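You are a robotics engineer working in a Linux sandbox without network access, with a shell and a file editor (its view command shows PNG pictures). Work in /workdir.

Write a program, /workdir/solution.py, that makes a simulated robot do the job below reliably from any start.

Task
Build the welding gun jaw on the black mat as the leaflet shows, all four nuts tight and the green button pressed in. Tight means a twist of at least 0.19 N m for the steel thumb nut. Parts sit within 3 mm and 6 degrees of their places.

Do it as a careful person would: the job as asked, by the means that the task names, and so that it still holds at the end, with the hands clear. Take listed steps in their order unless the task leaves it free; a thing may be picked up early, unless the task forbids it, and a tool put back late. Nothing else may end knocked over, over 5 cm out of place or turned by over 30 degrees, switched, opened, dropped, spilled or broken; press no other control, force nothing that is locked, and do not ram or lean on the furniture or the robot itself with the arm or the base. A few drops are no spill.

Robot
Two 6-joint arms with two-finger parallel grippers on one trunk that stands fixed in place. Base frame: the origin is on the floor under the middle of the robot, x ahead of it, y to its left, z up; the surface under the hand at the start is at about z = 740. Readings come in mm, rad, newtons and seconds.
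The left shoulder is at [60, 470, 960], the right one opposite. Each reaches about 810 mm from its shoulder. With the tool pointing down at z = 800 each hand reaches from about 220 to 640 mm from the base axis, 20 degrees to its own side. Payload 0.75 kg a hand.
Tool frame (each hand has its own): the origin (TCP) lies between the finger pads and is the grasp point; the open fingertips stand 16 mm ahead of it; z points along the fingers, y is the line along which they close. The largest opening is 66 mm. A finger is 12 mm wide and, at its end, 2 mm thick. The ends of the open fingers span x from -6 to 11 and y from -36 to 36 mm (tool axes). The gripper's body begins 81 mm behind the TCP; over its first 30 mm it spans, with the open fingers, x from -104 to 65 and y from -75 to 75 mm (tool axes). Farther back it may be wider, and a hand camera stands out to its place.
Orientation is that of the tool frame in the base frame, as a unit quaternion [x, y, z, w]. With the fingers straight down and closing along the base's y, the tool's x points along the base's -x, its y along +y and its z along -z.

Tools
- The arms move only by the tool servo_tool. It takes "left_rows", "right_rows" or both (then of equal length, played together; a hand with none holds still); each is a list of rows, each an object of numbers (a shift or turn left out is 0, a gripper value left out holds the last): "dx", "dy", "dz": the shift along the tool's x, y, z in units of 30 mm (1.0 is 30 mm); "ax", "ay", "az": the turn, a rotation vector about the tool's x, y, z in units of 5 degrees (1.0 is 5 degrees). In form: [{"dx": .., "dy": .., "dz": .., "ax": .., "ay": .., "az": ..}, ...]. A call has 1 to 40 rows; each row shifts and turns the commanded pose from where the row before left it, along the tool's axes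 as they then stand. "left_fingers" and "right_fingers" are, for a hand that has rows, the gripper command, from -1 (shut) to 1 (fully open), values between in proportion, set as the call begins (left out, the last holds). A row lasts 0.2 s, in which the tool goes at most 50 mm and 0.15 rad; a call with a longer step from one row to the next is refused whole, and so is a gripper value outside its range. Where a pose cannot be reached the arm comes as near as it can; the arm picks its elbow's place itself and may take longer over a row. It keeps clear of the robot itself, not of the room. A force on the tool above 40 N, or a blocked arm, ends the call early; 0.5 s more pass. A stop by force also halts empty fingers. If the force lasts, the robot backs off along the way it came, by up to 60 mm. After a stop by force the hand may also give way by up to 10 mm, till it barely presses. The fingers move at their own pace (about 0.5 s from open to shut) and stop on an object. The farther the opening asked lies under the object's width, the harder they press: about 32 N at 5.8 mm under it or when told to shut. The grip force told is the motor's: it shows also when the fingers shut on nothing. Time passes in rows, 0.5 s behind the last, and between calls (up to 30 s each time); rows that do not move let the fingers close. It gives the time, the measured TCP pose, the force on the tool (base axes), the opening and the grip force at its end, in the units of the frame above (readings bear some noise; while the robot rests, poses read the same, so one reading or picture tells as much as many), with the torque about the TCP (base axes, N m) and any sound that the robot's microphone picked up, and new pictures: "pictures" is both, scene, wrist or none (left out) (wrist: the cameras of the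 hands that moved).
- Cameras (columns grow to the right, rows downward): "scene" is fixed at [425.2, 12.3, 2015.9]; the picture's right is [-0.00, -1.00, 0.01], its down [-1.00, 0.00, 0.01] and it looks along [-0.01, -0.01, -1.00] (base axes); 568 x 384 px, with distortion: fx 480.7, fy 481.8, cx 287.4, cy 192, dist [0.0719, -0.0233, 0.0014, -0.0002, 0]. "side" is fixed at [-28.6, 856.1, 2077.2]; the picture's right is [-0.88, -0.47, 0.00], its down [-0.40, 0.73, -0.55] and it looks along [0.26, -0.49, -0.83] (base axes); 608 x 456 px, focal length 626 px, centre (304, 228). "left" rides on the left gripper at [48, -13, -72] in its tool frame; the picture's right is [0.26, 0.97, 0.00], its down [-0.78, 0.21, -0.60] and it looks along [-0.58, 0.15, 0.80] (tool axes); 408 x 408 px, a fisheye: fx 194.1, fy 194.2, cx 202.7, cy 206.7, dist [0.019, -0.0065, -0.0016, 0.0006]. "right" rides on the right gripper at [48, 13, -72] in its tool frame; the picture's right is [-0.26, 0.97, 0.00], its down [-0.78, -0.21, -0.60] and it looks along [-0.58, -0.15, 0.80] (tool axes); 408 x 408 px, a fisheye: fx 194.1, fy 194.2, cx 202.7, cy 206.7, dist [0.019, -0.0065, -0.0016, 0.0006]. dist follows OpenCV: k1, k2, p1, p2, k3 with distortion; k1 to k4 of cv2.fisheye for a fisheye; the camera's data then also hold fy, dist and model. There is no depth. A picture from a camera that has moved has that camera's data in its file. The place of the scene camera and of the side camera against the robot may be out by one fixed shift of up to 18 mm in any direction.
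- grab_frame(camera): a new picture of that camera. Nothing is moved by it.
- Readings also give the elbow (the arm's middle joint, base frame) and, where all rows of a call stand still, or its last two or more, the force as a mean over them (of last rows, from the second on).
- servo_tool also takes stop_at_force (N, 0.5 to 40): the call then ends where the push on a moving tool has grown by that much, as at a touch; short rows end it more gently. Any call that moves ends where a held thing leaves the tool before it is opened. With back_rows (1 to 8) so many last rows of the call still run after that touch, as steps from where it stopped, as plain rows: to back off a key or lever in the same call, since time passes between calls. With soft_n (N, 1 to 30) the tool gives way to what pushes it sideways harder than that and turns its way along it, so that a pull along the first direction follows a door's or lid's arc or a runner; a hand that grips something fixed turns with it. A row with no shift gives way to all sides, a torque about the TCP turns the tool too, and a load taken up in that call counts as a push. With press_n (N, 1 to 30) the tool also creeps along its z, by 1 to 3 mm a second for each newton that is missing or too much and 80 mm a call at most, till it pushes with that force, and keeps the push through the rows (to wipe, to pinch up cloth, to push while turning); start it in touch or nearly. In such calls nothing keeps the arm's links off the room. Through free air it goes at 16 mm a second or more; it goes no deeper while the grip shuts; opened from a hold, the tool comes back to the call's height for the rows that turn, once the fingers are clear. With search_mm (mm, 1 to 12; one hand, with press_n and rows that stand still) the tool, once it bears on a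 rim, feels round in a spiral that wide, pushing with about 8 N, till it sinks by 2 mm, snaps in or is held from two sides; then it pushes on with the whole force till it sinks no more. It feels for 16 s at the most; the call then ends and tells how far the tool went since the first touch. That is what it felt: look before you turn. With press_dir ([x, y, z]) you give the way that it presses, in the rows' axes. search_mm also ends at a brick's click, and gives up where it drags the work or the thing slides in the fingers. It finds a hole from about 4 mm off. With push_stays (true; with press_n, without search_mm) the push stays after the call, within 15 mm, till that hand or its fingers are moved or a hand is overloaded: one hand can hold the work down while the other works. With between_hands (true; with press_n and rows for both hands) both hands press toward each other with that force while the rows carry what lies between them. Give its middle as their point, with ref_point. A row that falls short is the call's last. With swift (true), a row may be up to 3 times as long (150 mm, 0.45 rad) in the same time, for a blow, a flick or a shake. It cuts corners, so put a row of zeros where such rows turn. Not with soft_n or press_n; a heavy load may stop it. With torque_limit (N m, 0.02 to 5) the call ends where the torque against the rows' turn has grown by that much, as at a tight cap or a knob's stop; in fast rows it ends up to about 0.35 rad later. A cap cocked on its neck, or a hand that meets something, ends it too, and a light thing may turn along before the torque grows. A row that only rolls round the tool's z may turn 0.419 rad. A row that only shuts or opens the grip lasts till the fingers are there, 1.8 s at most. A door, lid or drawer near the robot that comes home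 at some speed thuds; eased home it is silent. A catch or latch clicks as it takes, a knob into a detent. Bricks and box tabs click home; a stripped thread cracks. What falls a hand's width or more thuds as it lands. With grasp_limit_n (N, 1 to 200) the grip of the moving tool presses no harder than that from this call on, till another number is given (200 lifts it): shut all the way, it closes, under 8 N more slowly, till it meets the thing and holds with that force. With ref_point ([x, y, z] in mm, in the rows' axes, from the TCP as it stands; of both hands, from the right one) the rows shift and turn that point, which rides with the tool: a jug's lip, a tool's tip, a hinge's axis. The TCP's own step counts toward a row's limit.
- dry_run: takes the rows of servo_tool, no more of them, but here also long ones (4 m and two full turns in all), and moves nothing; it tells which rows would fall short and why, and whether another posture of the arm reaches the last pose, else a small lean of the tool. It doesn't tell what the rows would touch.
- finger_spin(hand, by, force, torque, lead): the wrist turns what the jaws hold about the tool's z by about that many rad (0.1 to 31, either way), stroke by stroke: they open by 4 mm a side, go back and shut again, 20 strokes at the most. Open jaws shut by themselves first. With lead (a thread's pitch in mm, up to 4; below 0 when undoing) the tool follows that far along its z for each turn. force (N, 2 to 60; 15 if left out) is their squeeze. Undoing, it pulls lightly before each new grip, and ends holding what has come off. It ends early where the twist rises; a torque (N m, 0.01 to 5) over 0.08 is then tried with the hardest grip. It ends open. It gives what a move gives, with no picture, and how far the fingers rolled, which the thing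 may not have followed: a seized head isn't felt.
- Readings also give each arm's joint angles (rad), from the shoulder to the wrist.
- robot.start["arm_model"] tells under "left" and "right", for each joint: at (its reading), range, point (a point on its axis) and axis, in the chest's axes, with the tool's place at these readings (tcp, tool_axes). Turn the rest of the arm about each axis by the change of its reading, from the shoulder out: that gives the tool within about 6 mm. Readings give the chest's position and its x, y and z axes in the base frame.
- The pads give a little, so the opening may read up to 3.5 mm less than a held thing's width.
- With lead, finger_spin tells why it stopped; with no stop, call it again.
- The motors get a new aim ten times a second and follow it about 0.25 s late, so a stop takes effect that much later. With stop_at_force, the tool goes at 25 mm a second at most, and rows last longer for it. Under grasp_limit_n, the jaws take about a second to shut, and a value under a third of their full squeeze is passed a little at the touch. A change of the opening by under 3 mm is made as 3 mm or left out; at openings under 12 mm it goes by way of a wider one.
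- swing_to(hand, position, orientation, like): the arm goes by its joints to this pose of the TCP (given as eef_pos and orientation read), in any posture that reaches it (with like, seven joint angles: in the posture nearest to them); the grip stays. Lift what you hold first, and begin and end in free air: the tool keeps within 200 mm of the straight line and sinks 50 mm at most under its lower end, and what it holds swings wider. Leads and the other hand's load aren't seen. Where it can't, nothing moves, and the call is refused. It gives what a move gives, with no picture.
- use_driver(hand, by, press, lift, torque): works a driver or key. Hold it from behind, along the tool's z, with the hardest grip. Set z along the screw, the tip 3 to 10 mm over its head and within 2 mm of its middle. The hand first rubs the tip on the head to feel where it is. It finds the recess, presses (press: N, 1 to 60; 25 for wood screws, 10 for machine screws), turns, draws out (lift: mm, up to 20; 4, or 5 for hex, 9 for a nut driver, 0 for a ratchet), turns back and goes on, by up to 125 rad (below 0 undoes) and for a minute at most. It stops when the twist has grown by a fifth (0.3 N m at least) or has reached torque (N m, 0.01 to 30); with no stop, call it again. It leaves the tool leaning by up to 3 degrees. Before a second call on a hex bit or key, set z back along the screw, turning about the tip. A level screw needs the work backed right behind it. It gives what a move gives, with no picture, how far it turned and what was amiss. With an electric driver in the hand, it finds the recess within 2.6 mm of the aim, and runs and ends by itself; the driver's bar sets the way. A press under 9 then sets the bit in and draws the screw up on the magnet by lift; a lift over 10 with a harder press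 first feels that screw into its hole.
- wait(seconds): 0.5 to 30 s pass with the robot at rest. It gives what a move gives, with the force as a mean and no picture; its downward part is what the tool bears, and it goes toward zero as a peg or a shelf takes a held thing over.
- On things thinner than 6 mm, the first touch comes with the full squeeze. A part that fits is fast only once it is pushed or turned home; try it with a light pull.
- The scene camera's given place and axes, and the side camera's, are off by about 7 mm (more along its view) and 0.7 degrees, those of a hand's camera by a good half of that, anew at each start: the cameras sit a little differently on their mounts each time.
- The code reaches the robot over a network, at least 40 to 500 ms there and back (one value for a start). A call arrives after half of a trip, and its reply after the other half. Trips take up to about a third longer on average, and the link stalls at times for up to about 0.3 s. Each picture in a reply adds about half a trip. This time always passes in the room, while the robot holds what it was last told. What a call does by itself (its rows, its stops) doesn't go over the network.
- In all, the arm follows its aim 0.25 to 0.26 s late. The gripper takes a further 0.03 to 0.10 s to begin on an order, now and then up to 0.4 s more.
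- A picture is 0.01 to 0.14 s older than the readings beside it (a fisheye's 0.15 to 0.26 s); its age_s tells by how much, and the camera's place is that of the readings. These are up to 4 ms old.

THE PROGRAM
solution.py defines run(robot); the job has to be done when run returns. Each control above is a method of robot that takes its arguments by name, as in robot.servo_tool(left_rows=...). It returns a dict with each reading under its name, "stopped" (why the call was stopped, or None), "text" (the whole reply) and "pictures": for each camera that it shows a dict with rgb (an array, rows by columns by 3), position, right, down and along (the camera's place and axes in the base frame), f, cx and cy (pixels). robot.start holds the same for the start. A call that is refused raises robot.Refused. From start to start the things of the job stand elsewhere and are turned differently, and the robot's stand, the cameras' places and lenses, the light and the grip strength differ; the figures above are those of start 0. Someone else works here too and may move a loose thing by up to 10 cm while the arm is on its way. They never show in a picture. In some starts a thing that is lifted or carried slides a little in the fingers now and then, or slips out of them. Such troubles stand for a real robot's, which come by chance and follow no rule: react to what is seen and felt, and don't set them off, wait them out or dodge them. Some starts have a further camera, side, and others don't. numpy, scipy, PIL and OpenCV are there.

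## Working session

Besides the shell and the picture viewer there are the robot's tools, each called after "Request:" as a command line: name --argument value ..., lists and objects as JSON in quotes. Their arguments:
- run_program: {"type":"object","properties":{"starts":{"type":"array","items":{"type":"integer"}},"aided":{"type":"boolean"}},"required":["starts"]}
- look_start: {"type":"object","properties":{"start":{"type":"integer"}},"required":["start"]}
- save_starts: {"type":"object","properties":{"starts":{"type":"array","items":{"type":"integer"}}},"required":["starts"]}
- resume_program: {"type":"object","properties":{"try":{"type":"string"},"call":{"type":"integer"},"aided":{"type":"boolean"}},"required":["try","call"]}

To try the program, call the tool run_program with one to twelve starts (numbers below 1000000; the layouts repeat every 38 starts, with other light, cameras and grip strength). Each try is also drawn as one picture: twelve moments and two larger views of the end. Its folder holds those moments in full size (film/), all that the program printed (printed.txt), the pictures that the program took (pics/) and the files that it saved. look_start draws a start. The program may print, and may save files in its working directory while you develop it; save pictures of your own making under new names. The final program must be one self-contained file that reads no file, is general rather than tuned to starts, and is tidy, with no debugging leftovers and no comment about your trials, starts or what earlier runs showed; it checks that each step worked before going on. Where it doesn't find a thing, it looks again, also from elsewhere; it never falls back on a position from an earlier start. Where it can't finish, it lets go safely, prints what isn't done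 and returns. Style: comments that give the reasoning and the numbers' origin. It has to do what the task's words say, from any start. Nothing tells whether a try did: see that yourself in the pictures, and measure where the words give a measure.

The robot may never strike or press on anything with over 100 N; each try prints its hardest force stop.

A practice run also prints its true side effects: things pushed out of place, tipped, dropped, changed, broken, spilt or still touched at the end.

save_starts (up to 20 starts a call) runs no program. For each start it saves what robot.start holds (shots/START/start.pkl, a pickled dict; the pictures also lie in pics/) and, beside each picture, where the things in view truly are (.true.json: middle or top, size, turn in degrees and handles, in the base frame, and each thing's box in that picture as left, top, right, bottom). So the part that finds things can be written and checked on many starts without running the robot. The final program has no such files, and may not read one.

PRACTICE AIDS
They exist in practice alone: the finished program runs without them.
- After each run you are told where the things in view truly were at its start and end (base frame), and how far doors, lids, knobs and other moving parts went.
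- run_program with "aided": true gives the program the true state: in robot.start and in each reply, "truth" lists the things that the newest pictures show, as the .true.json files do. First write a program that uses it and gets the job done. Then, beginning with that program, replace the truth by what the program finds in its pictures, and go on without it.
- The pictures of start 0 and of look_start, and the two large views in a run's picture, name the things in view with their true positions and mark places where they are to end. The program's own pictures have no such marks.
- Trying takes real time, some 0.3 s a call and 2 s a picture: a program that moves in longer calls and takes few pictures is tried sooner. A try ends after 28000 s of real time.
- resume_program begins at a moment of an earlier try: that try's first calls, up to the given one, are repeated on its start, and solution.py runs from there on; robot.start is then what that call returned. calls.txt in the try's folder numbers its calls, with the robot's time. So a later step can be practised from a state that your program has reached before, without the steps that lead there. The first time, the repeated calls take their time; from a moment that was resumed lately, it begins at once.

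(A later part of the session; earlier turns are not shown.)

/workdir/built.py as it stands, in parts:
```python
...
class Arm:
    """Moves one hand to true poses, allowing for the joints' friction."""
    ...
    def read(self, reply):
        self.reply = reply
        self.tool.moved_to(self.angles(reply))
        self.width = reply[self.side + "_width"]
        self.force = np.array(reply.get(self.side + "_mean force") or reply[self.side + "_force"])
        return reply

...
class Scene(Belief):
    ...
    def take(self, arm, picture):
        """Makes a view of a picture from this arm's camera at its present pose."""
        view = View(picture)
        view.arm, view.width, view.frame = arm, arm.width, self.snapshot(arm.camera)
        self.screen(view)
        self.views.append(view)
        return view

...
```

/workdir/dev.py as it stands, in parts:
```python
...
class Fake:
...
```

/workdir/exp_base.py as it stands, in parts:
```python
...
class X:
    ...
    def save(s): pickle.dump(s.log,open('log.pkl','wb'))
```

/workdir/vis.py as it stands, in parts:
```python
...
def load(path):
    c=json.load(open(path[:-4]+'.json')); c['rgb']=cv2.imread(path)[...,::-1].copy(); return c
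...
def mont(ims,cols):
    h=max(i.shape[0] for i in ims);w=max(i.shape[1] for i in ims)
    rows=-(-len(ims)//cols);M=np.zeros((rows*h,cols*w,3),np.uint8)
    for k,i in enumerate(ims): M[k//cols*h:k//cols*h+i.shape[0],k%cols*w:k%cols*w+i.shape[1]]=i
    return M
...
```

Request:
run_program --starts '[0,1,2,3,4,5,6,7,8,9,10,11]' --aided true

```text
start 0: the program ran to its end; ended at 98 s after 29 calls; force stops 0; side effects: none; picture: runs/012_start0/film.png
truly, at the start (base frame, mm): brown insulating strip middle [347.0, -335.0, 755.0], turned -81.0 degrees; white insulating sleeve middle [719.0, 367.0, 755.0], turned 10.0 degrees; white thrust washer middle [630.0, 337.0, 769.0], turned -90.0 degrees; brown insulating washer middle [630.0, 187.0, 768.0], turned -90.0 degrees; brown insulating strip middle [405.0, -326.0, 755.0], turned -81.0 degrees; white insulating sleeve middle [351.0, 378.0, 773.0], turned 22.0 degrees; white thrust washer middle [630.0, 262.0, 769.0], turned -90.0 degrees; brown insulating washer middle [575.0, 187.0, 768.0], turned -90.0 degrees; straight copper arm middle [383.0, -45.0, 749.0], turned -106.0 degrees; brass pivot bush middle [394.0, 166.0, 749.0], turned 56.0 degrees; hooked copper arm middle [361.0, 273.0, 749.0], turned -92.0 degrees; small air cylinder middle [467.0, -346.0, 754.0], turned -96.0 degrees; steel link pin middle [660.0, 388.0, 751.0], turned 123.0 degrees; black spacer middle [481.0, 134.0, 749.0], turned 95.0 degrees; blue handle plate middle [617.0, -384.0, 760.0], turned -160.0 degrees; green trigger button middle [671.0, 88.0, 749.0], turned 108.0 degrees
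truly, at the end (base frame, mm): brown insulating strip middle [347.0, -335.0, 755.0], turned -81.0 degrees; white insulating sleeve middle [719.0, 367.0, 755.0], turned 10.0 degrees; white thrust washer middle [630.0, 337.0, 769.0], turned -90.0 degrees; brown insulating washer middle [630.0, 187.0, 768.0], turned -90.0 degrees; brown insulating strip middle [405.0, -326.0, 755.0], turned -81.0 degrees; white insulating sleeve middle [351.0, 378.0, 773.0], turned 22.0 degrees; white thrust washer middle [630.0, 262.0, 769.0], turned -90.0 degrees; brown insulating washer middle [575.0, 187.0, 768.0], turned -90.0 degrees; straight copper arm middle [383.0, -45.0, 749.0], turned -106.0 degrees; brass pivot bush middle [394.0, 166.0, 749.0], turned 56.0 degrees; hooked copper arm middle [361.0, 273.0, 749.0], turned -92.0 degrees; small air cylinder middle [467.0, -346.0, 754.0], turned -96.0 degrees; steel link pin middle [660.0, 388.0, 751.0], turned 123.0 degrees; black spacer middle [481.0, 134.0, 749.0], turned 95.0 degrees; blue handle plate middle [617.0, -384.0, 760.0], turned -160.0 degrees; green trigger button middle [671.0, 88.0, 749.0], turned 108.0 degrees
98.2

start 1: the program ran to its end; ended at 88 s after 29 calls; force stops 0; side effects: none; picture: runs/012_start1/film.png
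truly, at the start (base frame, mm): brown insulating strip middle [294.0, -340.0, 755.0], turned -86.0 degrees; white insulating sleeve middle [248.0, 92.0, 755.0], turned -121.0 degrees; white thrust washer middle [530.0, 337.0, 769.0], turned -90.0 degrees; brown insulating washer middle [530.0, 187.0, 768.0], turned -90.0 degrees; brown insulating strip middle [352.0, -336.0, 755.0], turned -86.0 degrees; white insulating sleeve middle [362.0, 170.0, 773.0], turned 4.0 degrees; white thrust washer middle [530.0, 262.0, 769.0], turned -90.0 degrees; brown insulating washer middle [475.0, 187.0, 768.0], turned -90.0 degrees; straight copper arm middle [293.0, -88.0, 749.0], turned -85.0 degrees; brass pivot bush middle [602.0, 365.0, 755.0], turned 129.0 degrees; hooked copper arm middle [280.0, 257.0, 749.0], turned -90.0 degrees; small air cylinder middle [416.0, -351.0, 754.0], turned -103.0 degrees; steel link pin middle [584.0, -32.0, 751.0], turned 41.0 degrees; black spacer middle [222.0, 237.0, 749.0], turned 93.0 degrees; blue handle plate middle [604.0, -393.0, 760.0], turned -52.0 degrees; green trigger button middle [614.0, 205.0, 749.0], turned 109.0 degrees
truly, at the end (base frame, mm): brown insulating strip middle [294.0, -340.0, 755.0], turned -86.0 degrees; white insulating sleeve middle [248.0, 92.0, 755.0], turned -121.0 degrees; white thrust washer middle [530.0, 337.0, 769.0], turned -90.0 degrees; brown insulating washer middle [530.0, 187.0, 768.0], turned -90.0 degrees; brown insulating strip middle [352.0, -336.0, 755.0], turned -86.0 degrees; white insulating sleeve middle [362.0, 170.0, 773.0], turned 4.0 degrees; white thrust washer middle [530.0, 262.0, 769.0], turned -90.0 degrees; brown insulating washer middle [475.0, 187.0, 768.0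], turned -90.0 degrees; straight copper arm middle [293.0, -88.0, 749.0], turned -85.0 degrees; brass pivot bush middle [602.0, 365.0, 755.0], turned 129.0 degrees; hooked copper arm middle [280.0, 257.0, 749.0], turned -90.0 degrees; small air cylinder middle [416.0, -351.0, 754.0], turned -103.0 degrees; steel link pin middle [584.0, -32.0, 751.0], turned 41.0 degrees; black spacer middle [222.0, 237.0, 749.0], turned 93.0 degrees; blue handle plate middle [604.0, -393.0, 760.0], turned -52.0 degrees; green trigger button middle [614.0, 205.0, 749.0], turned 109.0 degrees
88.4

start 2: the program ran to its end; ended at 88 s after 29 calls; force stops 0; side effects: none; picture: runs/012_start2/film.png
truly, at the start (base frame, mm): brown insulating strip middle [264.0, -267.0, 755.0], turned -116.0 degrees; white insulating sleeve middle [610.0, 284.0, 755.0], turned 117.0 degrees; white thrust washer middle [530.0, 337.0, 769.0], turned -90.0 degrees; brown insulating washer middle [530.0, 187.0, 768.0], turned -90.0 degrees; brown insulating strip middle [317.0, -293.0, 755.0], turned -116.0 degrees; white insulating sleeve middle [488.0, 135.0, 746.0], turned 0.0 degrees; white thrust washer middle [530.0, 262.0, 769.0], turned -90.0 degrees; brown insulating washer middle [475.0, 187.0, 768.0], turned -90.0 degrees; straight copper arm middle [285.0, 26.0, 749.0], turned -85.0 degrees; brass pivot bush middle [415.0, 131.0, 755.0], turned -30.0 degrees; hooked copper arm middle [229.0, 360.0, 749.0], turned -96.0 degrees; small air cylinder middle [414.0, -380.0, 754.0], turned -101.0 degrees; steel link pin middle [611.0, 215.0, 751.0], turned 47.0 degrees; black spacer middle [582.0, 328.0, 749.0], turned 58.0 degrees; blue handle plate middle [535.0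, -373.0, 760.0], turned -95.0 degrees; green trigger button middle [563.0, 82.0, 749.0], turned 14.0 degrees
truly, at the end (base frame, mm): brown insulating strip middle [264.0, -267.0, 755.0], turned -116.0 degrees; white insulating sleeve middle [610.0, 284.0, 755.0], turned 117.0 degrees; white thrust washer middle [530.0, 337.0, 769.0], turned -90.0 degrees; brown insulating washer middle [530.0, 187.0, 768.0], turned -90.0 degrees; brown insulating strip middle [317.0, -293.0, 755.0], turned -116.0 degrees; white insulating sleeve middle [488.0, 135.0, 746.0], turned 0.0 degrees; white thrust washer middle [530.0, 262.0, 769.0], turned -90.0 degrees; brown insulating washer middle [475.0, 187.0, 768.0], turned -90.0 degrees; straight copper arm middle [285.0, 26.0, 749.0], turned -85.0 degrees; brass pivot bush middle [415.0, 131.0, 755.0], turned -30.0 degrees; hooked copper arm middle [229.0, 360.0, 749.0], turned -96.0 degrees; small air cylinder middle [414.0, -380.0, 754.0], turned -101.0 degrees; steel link pin middle [611.0, 215.0, 751.0], turned 47.0 degrees; black spacer middle [582.0, 328.0, 749.0], turned 58.0 degrees; blue handle plate middle [535.0, -373.0, 760.0], turned -95.0 degrees; green trigger button middle [563.0, 82.0, 749.0], turned 14.0 degrees
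87.9

start 3: the program ran to its end; ended at 89 s after 29 calls; force stops 0; side effects: none; picture: runs/012_start3/film.png
truly, at the start (base frame, mm): brown insulating strip middle [302.0, -309.0, 755.0], turned -90.0 degrees; white insulating sleeve middle [595.0, 163.0, 755.0], turned -15.0 degrees; white thrust washer middle [531.0, 423.0, 769.0], turned -89.0 degrees; brown insulating washer middle [534.0, 273.0, 768.0], turned -89.0 degrees; brown insulating strip middle [360.0, -309.0, 755.0], turned -90.0 degrees; white insulating sleeve middle [589.0, 129.0, 755.0], turned -30.0 degrees; white thrust washer middle [532.0, 348.0, 769.0], turned -89.0 degrees; brown insulating washer middle [479.0, 272.0, 768.0], turned -89.0 degrees; straight copper arm middle [265.0, 18.0, 749.0], turned -87.0 degrees; brass pivot bush middle [626.0, 379.0, 755.0], turned -23.0 degrees; hooked copper arm middle [274.0, 341.0, 749.0], turned -92.0 degrees; small air cylinder middle [417.0, -260.0, 754.0], turned -91.0 degrees; steel link pin middle [419.0, 371.0, 757.0], turned -89.0 degrees; black spacer middle [420.0, 537.0, 749.0], turned -102.0 degrees; blue handle plate middle [558.0, -304.0, 760.0], turned -54.0 degrees; green trigger button middle [515.0, 510.0, 749.0], turned 59.0 degrees
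truly, at the end (base frame, mm): brown insulating strip middle [302.0, -309.0, 755.0], turned -90.0 degrees; white insulating sleeve middle [595.0, 163.0, 755.0], turned -15.0 degrees; white thrust washer middle [531.0, 423.0, 769.0], turned -89.0 degrees; brown insulating washer middle [534.0, 273.0, 768.0], turned -89.0 degrees; brown insulating strip middle [360.0, -309.0, 755.0], turned -90.0 degrees; white insulating sleeve middle [589.0, 129.0, 755.0], turned -30.0 degrees; white thrust washer middle [532.0, 348.0, 769.0], turned -89.0 degrees; brown insulating washer middle [479.0, 272.0, 768.0], turned -89.0 degrees; straight copper arm middle [265.0, 18.0, 749.0], turned -87.0 degrees; brass pivot bush middle [626.0, 379.0, 755.0], turned -23.0 degrees; hooked copper arm middle [274.0, 341.0, 749.0], turned -92.0 degrees; small air cylinder middle [417.0, -260.0, 754.0], turned -91.0 degrees; steel link pin middle [419.0, 371.0, 757.0], turned -89.0 degrees; black spacer middle [420.0, 537.0, 749.0], turned -102.0 degrees; blue handle plate middle [558.0, -304.0, 760.0], turned -54.0 degrees; green trigger button middle [515.0, 510.0, 749.0], turned 59.0 degrees
88.8

start 4: the program ran to its end; ended at 95 s after 29 calls; force stops 0; side effects: none; picture: runs/012_start4/film.png
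truly, at the start (base frame, mm): brown insulating strip middle [385.0, -355.0, 755.0], turned -102.0 degrees; white insulating sleeve middle [429.0, 173.0, 755.0], turned -57.0 degrees; white thrust washer middle [630.0, 337.0, 769.0], turned -90.0 degrees; brown insulating washer middle [630.0, 187.0, 768.0], turned -90.0 degrees; brown insulating strip middle [442.0, -368.0, 755.0], turned -102.0 degrees; white insulating sleeve middle [641.0, 417.0, 755.0], turned 100.0 degrees; white thrust washer middle [630.0, 262.0, 769.0], turned -90.0 degrees; brown insulating washer middle [575.0, 187.0, 768.0], turned -90.0 degrees; straight copper arm middle [373.0, -66.0, 749.0], turned -102.0 degrees; brass pivot bush middle [488.0, 180.0, 773.0], turned -20.0 degrees; hooked copper arm middle [380.0, 257.0, 749.0], turned -90.0 degrees; small air cylinder middle [525.0, -400.0, 754.0], turned -87.0 degrees; steel link pin middle [461.0, 441.0, 751.0], turned 115.0 degrees; black spacer middle [702.0, 241.0, 749.0], turned 159.0 degrees; blue handle plate middle [662.0, -441.0, 760.0], turned -122.0 degrees; green trigger button middle [700.0, 325.0, 749.0], turned -87.0 degrees
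truly, at the end (base frame, mm): brown insulating strip middle [385.0, -355.0, 755.0], turned -102.0 degrees; white insulating sleeve middle [429.0, 173.0, 755.0], turned -57.0 degrees; white thrust washer middle [630.0, 337.0, 769.0], turned -90.0 degrees; brown insulating washer middle [630.0, 187.0, 768.0], turned -90.0 degrees; brown insulating strip middle [442.0, -368.0, 755.0], turned -102.0 degrees; white insulating sleeve middle [641.0, 417.0, 755.0], turned 100.0 degrees; white thrust washer middle [630.0, 262.0, 769.0], turned -90.0 degrees; brown insulating washer middle [575.0, 187.0, 768.0], turned -90.0 degrees; straight copper arm middle [373.0, -66.0, 749.0], turned -102.0 degrees; brass pivot bush middle [488.0, 180.0, 773.0], turned -20.0 degrees; hooked copper arm middle [380.0, 257.0, 749.0], turned -90.0 degrees; small air cylinder middle [525.0, -400.0, 754.0], turned -87.0 degrees; steel link pin middle [461.0, 441.0, 751.0], turned 115.0 degrees; black spacer middle [702.0, 241.0, 749.0], turned 159.0 degrees; blue handle plate middle [662.0, -441.0, 760.0], turned -122.0 degrees; green trigger button middle [700.0, 325.0, 749.0], turned -87.0 degrees
95.1

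start 5: the program ran to its end; ended at 90 s after 29 calls; force stops 0; side effects: none; picture: runs/012_start5/film.png
truly, at the start (base frame, mm): brown insulating strip middle [223.0, -327.0, 744.0], turned 16.0 degrees; white insulating sleeve middle [267.0, 387.0, 756.0], turned 122.0 degrees; white thrust washer middle [559.0, 393.0, 769.0], turned -92.0 degrees; brown insulating washer middle [554.0, 243.0, 768.0], turned -92.0 degrees; brown insulating strip middle [322.0, -475.0, 743.0], turned -81.0 degrees; white insulating sleeve middle [624.0, 387.0, 755.0], turned -79.0 degrees; white thrust washer middle [556.0, 318.0, 769.0], turned -92.0 degrees; brown insulating washer middle [499.0, 245.0, 768.0], turned -92.0 degrees; straight copper arm middle [273.0, 36.0, 749.0], turned -90.0 degrees; brass pivot bush middle [516.0, 193.0, 749.0], turned 0.0 degrees; hooked copper arm middle [291.0, 353.0, 749.0], turned -83.0 degrees; small air cylinder middle [314.0, -239.0, 754.0], turned -179.0 degrees; steel link pin middle [453.0, 470.0, 751.0], turned -172.0 degrees; black spacer middle [454.0, 231.0, 767.0], turned 160.0 degrees; blue handle plate middle [496.0, -358.0, 760.0], turned -63.0 degrees; green trigger button middle [559.0, 51.0, 749.0], turned 125.0 degrees
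truly, at the end (base frame, mm): brown insulating strip middle [223.0, -327.0, 744.0], turned 16.0 degrees; white insulating sleeve middle [267.0, 387.0, 756.0], turned 122.0 degrees; white thrust washer middle [559.0, 393.0, 769.0], turned -92.0 degrees; brown insulating washer middle [554.0, 243.0, 768.0], turned -92.0 degrees; brown insulating strip middle [322.0, -475.0, 743.0], turned -81.0 degrees; white insulating sleeve middle [624.0, 387.0, 755.0], turned -79.0 degrees; white thrust washer middle [556.0, 318.0, 769.0], turned -92.0 degrees; brown insulating washer middle [499.0, 245.0, 768.0], turned -92.0 degrees; straight copper arm middle [273.0, 36.0, 749.0], turned -90.0 degrees; brass pivot bush middle [516.0, 193.0, 749.0], turned 0.0 degrees; hooked copper arm middle [291.0, 353.0, 749.0], turned -83.0 degrees; small air cylinder middle [314.0, -239.0, 754.0], turned -179.0 degrees; steel link pin middle [453.0, 470.0, 751.0], turned -172.0 degrees; black spacer middle [454.0, 231.0, 767.0], turned 160.0 degrees; blue handle plate middle [496.0, -358.0, 760.0], turned -63.0 degrees; green trigger button middle [559.0, 51.0, 749.0], turned 125.0 degrees
89.5

start 6: the program ran to its end; ended at 85 s after 29 calls; force stops 0; side effects: none; picture: runs/012_start6/film.png
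truly, at the start (base frame, mm): brown insulating strip middle [307.0, -250.0, 755.0], turned -90.0 degrees; white insulating sleeve middle [639.0, 220.0, 755.0], turned 105.0 degrees; white thrust washer middle [580.0, 437.0, 769.0], turned -90.0 degrees; brown insulating washer middle [580.0, 287.0, 768.0], turned -90.0 degrees; brown insulating strip middle [365.0, -250.0, 755.0], turned -90.0 degrees; white insulating sleeve middle [387.0, 485.0, 755.0], turned -54.0 degrees; white thrust washer middle [580.0, 362.0, 769.0], turned -90.0 degrees; brown insulating washer middle [525.0, 287.0, 768.0], turned -90.0 degrees; straight copper arm middle [343.0, 45.0, 749.0], turned -90.0 degrees; brass pivot bush middle [375.0, 67.0, 755.0], turned -80.0 degrees; hooked copper arm middle [292.0, 394.0, 749.0], turned -94.0 degrees; small air cylinder middle [425.0, -257.0, 754.0], turned -90.0 degrees; steel link pin middle [465.0, 542.0, 751.0], turned 25.0 degrees; black spacer middle [571.0, 499.0, 749.0], turned 36.0 degrees; blue handle plate middle [580.0, -290.0, 760.0], turned 101.0 degrees; green trigger button middle [567.0, 231.0, 749.0], turned 88.0 degrees
truly, at the end (base frame, mm): brown insulating strip middle [307.0, -250.0, 755.0], turned -90.0 degrees; white insulating sleeve middle [639.0, 220.0, 755.0], turned 105.0 degrees; white thrust washer middle [580.0, 437.0, 769.0], turned -90.0 degrees; brown insulating washer middle [580.0, 287.0, 768.0], turned -90.0 degrees; brown insulating strip middle [365.0, -250.0, 755.0], turned -90.0 degrees; white insulating sleeve middle [387.0, 485.0, 755.0], turned -54.0 degrees; white thrust washer middle [580.0, 362.0, 769.0], turned -90.0 degrees; brown insulating washer middle [525.0, 287.0, 768.0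], turned -90.0 degrees; straight copper arm middle [343.0, 45.0, 749.0], turned -90.0 degrees; brass pivot bush middle [375.0, 67.0, 755.0], turned -80.0 degrees; hooked copper arm middle [292.0, 394.0, 749.0], turned -94.0 degrees; small air cylinder middle [425.0, -257.0, 754.0], turned -90.0 degrees; steel link pin middle [465.0, 542.0, 751.0], turned 25.0 degrees; black spacer middle [571.0, 499.0, 749.0], turned 36.0 degrees; blue handle plate middle [580.0, -290.0, 760.0], turned 101.0 degrees; green trigger button middle [567.0, 231.0, 749.0], turned 88.0 degrees
85.5

start 7: the program ran to its end; ended at 86 s after 29 calls; force stops 0; side effects: none; picture: runs/012_start7/film.png
truly, at the start (base frame, mm): brown insulating strip middle [368.0, -297.0, 755.0], turned -90.0 degrees; white insulating sleeve middle [578.0, 377.0, 773.0], turned 71.0 degrees; white thrust washer middle [630.0, 437.0, 769.0], turned -90.0 degrees; brown insulating washer middle [630.0, 287.0, 768.0], turned -90.0 degrees; brown insulating strip middle [426.0, -297.0, 755.0], turned -90.0 degrees; white insulating sleeve middle [511.0, 423.0, 773.0], turned -95.0 degrees; white thrust washer middle [630.0, 362.0, 769.0], turned -90.0 degrees; brown insulating washer middle [575.0, 287.0, 768.0], turned -90.0 degrees; straight copper arm middle [403.0, -19.0, 749.0], turned -75.0 degrees; brass pivot bush middle [348.0, 357.0, 773.0], turned -156.0 degrees; hooked copper arm middle [384.0, 329.0, 749.0], turned -89.0 degrees; small air cylinder middle [526.0, -245.0, 754.0], turned -115.0 degrees; steel link pin middle [489.0, 229.0, 747.0], turned 173.0 degrees; black spacer middle [354.0, 168.0, 749.0], turned 114.0 degrees; blue handle plate middle [720.0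, -283.0, 760.0], turned 143.0 degrees; green trigger button middle [710.0, 397.0, 749.0], turned -130.0 degrees
truly, at the end (base frame, mm): brown insulating strip middle [368.0, -297.0, 755.0], turned -90.0 degrees; white insulating sleeve middle [578.0, 377.0, 773.0], turned 71.0 degrees; white thrust washer middle [630.0, 437.0, 769.0], turned -90.0 degrees; brown insulating washer middle [630.0, 287.0, 768.0], turned -90.0 degrees; brown insulating strip middle [426.0, -297.0, 755.0], turned -90.0 degrees; white insulating sleeve middle [511.0, 423.0, 773.0], turned -95.0 degrees; white thrust washer middle [630.0, 362.0, 769.0], turned -90.0 degrees; brown insulating washer middle [575.0, 287.0, 768.0], turned -90.0 degrees; straight copper arm middle [403.0, -19.0, 749.0], turned -75.0 degrees; brass pivot bush middle [348.0, 357.0, 773.0], turned -156.0 degrees; hooked copper arm middle [384.0, 329.0, 749.0], turned -89.0 degrees; small air cylinder middle [526.0, -245.0, 754.0], turned -115.0 degrees; steel link pin middle [489.0, 229.0, 747.0], turned 173.0 degrees; black spacer middle [354.0, 168.0, 749.0], turned 114.0 degrees; blue handle plate middle [720.0, -283.0, 760.0], turned 143.0 degrees; green trigger button middle [710.0, 397.0, 749.0], turned -130.0 degrees
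86.1

start 8: the program ran to its end; ended at 95 s after 29 calls; force stops 0; side effects: none; picture: runs/012_start8/film.png
truly, at the start (base frame, mm): brown insulating strip middle [262.0, -240.0, 755.0], turned -100.0 degrees; white insulating sleeve middle [345.0, 139.0, 755.0], turned -148.0 degrees; white thrust washer middle [530.0, 387.0, 769.0], turned -90.0 degrees; brown insulating washer middle [530.0, 237.0, 768.0], turned -90.0 degrees; brown insulating strip middle [320.0, -251.0, 755.0], turned -100.0 degrees; white insulating sleeve middle [225.0, 384.0, 773.0], turned -166.0 degrees; white thrust washer middle [530.0, 312.0, 769.0], turned -90.0 degrees; brown insulating washer middle [475.0, 237.0, 768.0], turned -90.0 degrees; straight copper arm middle [292.0, -5.0, 749.0], turned -90.0 degrees; brass pivot bush middle [601.0, 296.0, 755.0], turned 29.0 degrees; hooked copper arm middle [257.0, 348.0, 749.0], turned -90.0 degrees; small air cylinder middle [383.0, -336.0, 754.0], turned -88.0 degrees; steel link pin middle [646.0, 417.0, 751.0], turned -162.0 degrees; black spacer middle [320.0, 173.0, 749.0], turned 72.0 degrees; blue handle plate middle [510.0, -342.0, 760.0], turned -74.0 degrees; green trigger button middle [283.0, 168.0, 749.0], turned 112.0 degrees
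truly, at the end (base frame, mm): brown insulating strip middle [262.0, -240.0, 755.0], turned -100.0 degrees; white insulating sleeve middle [345.0, 139.0, 755.0], turned -148.0 degrees; white thrust washer middle [530.0, 387.0, 769.0], turned -90.0 degrees; brown insulating washer middle [530.0, 237.0, 768.0], turned -90.0 degrees; brown insulating strip middle [320.0, -251.0, 755.0], turned -100.0 degrees; white insulating sleeve middle [225.0, 384.0, 773.0], turned -166.0 degrees; white thrust washer middle [530.0, 312.0, 769.0], turned -90.0 degrees; brown insulating washer middle [475.0, 237.0, 768.0], turned -90.0 degrees; straight copper arm middle [292.0, -5.0, 749.0], turned -90.0 degrees; brass pivot bush middle [601.0, 296.0, 755.0], turned 29.0 degrees; hooked copper arm middle [257.0, 348.0, 749.0], turned -90.0 degrees; small air cylinder middle [383.0, -336.0, 754.0], turned -88.0 degrees; steel link pin middle [646.0, 417.0, 751.0], turned -162.0 degrees; black spacer middle [320.0, 173.0, 749.0], turned 72.0 degrees; blue handle plate middle [510.0, -342.0, 760.0], turned -74.0 degrees; green trigger button middle [283.0, 168.0, 749.0], turned 112.0 degrees
95.2

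start 9: the program ran to its end; ended at 94 s after 29 calls; force stops 0; side effects: none; picture: runs/012_start9/film.png
truly, at the start (base frame, mm): brown insulating strip middle [351.0, -326.0, 755.0], turned -91.0 degrees; white insulating sleeve middle [712.0, 254.0, 755.0], turned 72.0 degrees; white thrust washer middle [630.0, 337.0, 769.0], turned -90.0 degrees; brown insulating washer middle [630.0, 187.0, 768.0], turned -90.0 degrees; brown insulating strip middle [409.0, -327.0, 755.0], turned -91.0 degrees; white insulating sleeve middle [433.0, 203.0, 755.0], turned 156.0 degrees; white thrust washer middle [630.0, 262.0, 769.0], turned -90.0 degrees; brown insulating washer middle [575.0, 187.0, 768.0], turned -90.0 degrees; straight copper arm middle [406.0, -99.0, 749.0], turned -79.0 degrees; brass pivot bush middle [660.0, 418.0, 755.0], turned 16.0 degrees; hooked copper arm middle [372.0, 266.0, 749.0], turned -87.0 degrees; small air cylinder middle [466.0, -363.0, 754.0], turned -87.0 degrees; steel link pin middle [461.0, 408.0, 751.0], turned -67.0 degrees; black spacer middle [611.0, 397.0, 749.0], turned -130.0 degrees; blue handle plate middle [639.0, -414.0, 760.0], turned 157.0 degrees; green trigger button middle [566.0, 415.0, 749.0], turned -150.0 degrees
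truly, at the end (base frame, mm): brown insulating strip middle [351.0, -326.0, 755.0], turned -91.0 degrees; white insulating sleeve middle [712.0, 254.0, 755.0], turned 72.0 degrees; white thrust washer middle [630.0, 337.0, 769.0], turned -90.0 degrees; brown insulating washer middle [630.0, 187.0, 768.0], turned -90.0 degrees; brown insulating strip middle [409.0, -327.0, 755.0], turned -91.0 degrees; white insulating sleeve middle [433.0, 203.0, 755.0], turned 156.0 degrees; white thrust washer middle [630.0, 262.0, 769.0], turned -90.0 degrees; brown insulating washer middle [575.0, 187.0, 768.0], turned -90.0 degrees; straight copper arm middle [406.0, -99.0, 749.0], turned -79.0 degrees; brass pivot bush middle [660.0, 418.0, 755.0], turned 16.0 degrees; hooked copper arm middle [372.0, 266.0, 749.0], turned -87.0 degrees; small air cylinder middle [466.0, -363.0, 754.0], turned -87.0 degrees; steel link pin middle [461.0, 408.0, 751.0], turned -67.0 degrees; black spacer middle [611.0, 397.0, 749.0], turned -130.0 degrees; blue handle plate middle [639.0, -414.0, 760.0], turned 157.0 degrees; green trigger button middle [566.0, 415.0, 749.0], turned -150.0 degrees
93.4

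start 10: the program ran to its end; ended at 98 s after 29 calls; force stops 0; side effects: none; picture: runs/012_start10/film.png
truly, at the start (base frame, mm): brown insulating strip middle [239.0, -368.0, 755.0], turned -89.0 degrees; white insulating sleeve middle [245.0, 130.0, 755.0], turned -31.0 degrees; white thrust washer middle [530.0, 337.0, 769.0], turned -90.0 degrees; brown insulating washer middle [530.0, 187.0, 768.0], turned -90.0 degrees; brown insulating strip middle [297.0, -367.0, 755.0], turned -89.0 degrees; white insulating sleeve middle [299.0, 302.0, 761.0], turned -109.0 degrees; white thrust washer middle [530.0, 262.0, 769.0], turned -90.0 degrees; brown insulating washer middle [475.0, 187.0, 768.0], turned -90.0 degrees; straight copper arm middle [317.0, -96.0, 749.0], turned -95.0 degrees; brass pivot bush middle [507.0, 140.0, 755.0], turned -38.0 degrees; hooked copper arm middle [280.0, 257.0, 749.0], turned -90.0 degrees; small air cylinder middle [373.0, -398.0, 754.0], turned -83.0 degrees; steel link pin middle [284.0, 420.0, 751.0], turned 101.0 degrees; black spacer middle [594.0, 166.0, 749.0], turned 43.0 degrees; blue handle plate middle [549.0, -383.0, 760.0], turned 83.0 degrees; green trigger button middle [589.0, 318.0, 749.0], turned 168.0 degrees
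truly, at the end (base frame, mm): brown insulating strip middle [239.0, -368.0, 755.0], turned -89.0 degrees; white insulating sleeve middle [245.0, 130.0, 755.0], turned -31.0 degrees; white thrust washer middle [530.0, 337.0, 769.0], turned -90.0 degrees; brown insulating washer middle [530.0, 187.0, 768.0], turned -90.0 degrees; brown insulating strip middle [297.0, -367.0, 755.0], turned -89.0 degrees; white insulating sleeve middle [299.0, 302.0, 761.0], turned -109.0 degrees; white thrust washer middle [530.0, 262.0, 769.0], turned -90.0 degrees; brown insulating washer middle [475.0, 187.0, 768.0], turned -90.0 degrees; straight copper arm middle [317.0, -96.0, 749.0], turned -95.0 degrees; brass pivot bush middle [507.0, 140.0, 755.0], turned -38.0 degrees; hooked copper arm middle [280.0, 257.0, 749.0], turned -90.0 degrees; small air cylinder middle [373.0, -398.0, 754.0], turned -83.0 degrees; steel link pin middle [284.0, 420.0, 751.0], turned 101.0 degrees; black spacer middle [594.0, 166.0, 749.0], turned 43.0 degrees; blue handle plate middle [549.0, -383.0, 760.0], turned 83.0 degrees; green trigger button middle [589.0, 318.0, 749.0], turned 168.0 degrees
97.7

start 11: the program ran to its end; ended at 86 s after 29 calls; force stops 0; side effects: none; picture: runs/012_start11/film.png
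truly, at the start (base frame, mm): brown insulating strip middle [348.0, -219.0, 755.0], turned -93.0 degrees; white insulating sleeve middle [719.0, 424.0, 755.0], turned 65.0 degrees; white thrust washer middle [630.0, 437.0, 769.0], turned -90.0 degrees; brown insulating washer middle [630.0, 287.0, 768.0], turned -90.0 degrees; brown insulating strip middle [406.0, -221.0, 755.0], turned -93.0 degrees; white insulating sleeve middle [578.0, 493.0, 755.0], turned 125.0 degrees; white thrust washer middle [630.0, 362.0, 769.0], turned -90.0 degrees; brown insulating washer middle [575.0, 287.0, 768.0], turned -90.0 degrees; straight copper arm middle [359.0, 35.0, 749.0], turned -86.0 degrees; brass pivot bush middle [447.0, 101.0, 755.0], turned 156.0 degrees; hooked copper arm middle [380.0, 357.0, 749.0], turned -90.0 degrees; small air cylinder middle [473.0, -237.0, 754.0], turned -88.0 degrees; steel link pin middle [508.0, 539.0, 751.0], turned 18.0 degrees; black spacer middle [371.0, 190.0, 749.0], turned -67.0 degrees; blue handle plate middle [631.0, -266.0, 760.0], turned 171.0 degrees; green trigger button middle [713.0, 485.0, 749.0], turned 93.0 degrees
truly, at the end (base frame, mm): brown insulating strip middle [348.0, -219.0, 755.0], turned -93.0 degrees; white insulating sleeve middle [719.0, 424.0, 755.0], turned 65.0 degrees; white thrust washer middle [630.0, 437.0, 769.0], turned -90.0 degrees; brown insulating washer middle [630.0, 287.0, 768.0], turned -90.0 degrees; brown insulating strip middle [406.0, -221.0, 755.0], turned -93.0 degrees; white insulating sleeve middle [578.0, 493.0, 755.0], turned 125.0 degrees; white thrust washer middle [630.0, 362.0, 769.0], turned -90.0 degrees; brown insulating washer middle [575.0, 287.0, 768.0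], turned -90.0 degrees; straight copper arm middle [359.0, 35.0, 749.0], turned -86.0 degrees; brass pivot bush middle [447.0, 101.0, 755.0], turned 156.0 degrees; hooked copper arm middle [380.0, 357.0, 749.0], turned -90.0 degrees; small air cylinder middle [473.0, -237.0, 754.0], turned -88.0 degrees; steel link pin middle [508.0, 539.0, 751.0], turned 18.0 degrees; black spacer middle [371.0, 190.0, 749.0], turned -67.0 degrees; blue handle plate middle [631.0, -266.0, 760.0], turned 171.0 degrees; green trigger button middle [713.0, 485.0, 749.0], turned 93.0 degrees
85.8
```

```bash
cd /workdir; ls runs | tail -12; du -sh runs; df -h . | tail -1
```

```text
012_start0
012_start1
012_start10
012_start11
012_start2
012_start3
012_start4
012_start5
012_start6
012_start7
012_start8
012_start9
598M	runs
/dev/vda        252G  2.8G   79G   4% /
```

```bash
cd /workdir
cat >> dev.py <<'E'
def survey_data(s):
    return pickle.load(open(sorted(glob.glob(f'/workdir/runs/*_start{s}/survey.pkl'))[0],'rb'))
def replay(s):
    d=survey_data(s);S=Scene();F=Fake(d['start']);arms={h:Arm(F,S,h) for h in('left','right')}
    for side,r in d['log']:
        arms[side].read(r);S.take(arms[side],r['pictures'][side])
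    return S,arms,d
E
cat > t13.py <<'E'
from dev import *
S,arms,d=replay(int(sys.argv[1]))
ims=[]
for k,v in enumerate(S.views):
    im=cv2.resize(v.rgb,(306,306),interpolation=cv2.INTER_AREA);cv2.putText(im,str(k),(4,20),0,.7,(255,255,0),2);ims.append(im)
vis.save('a',vis.mont(ims,6))
E
python3 t13.py 5
```

```text
(no output)
```

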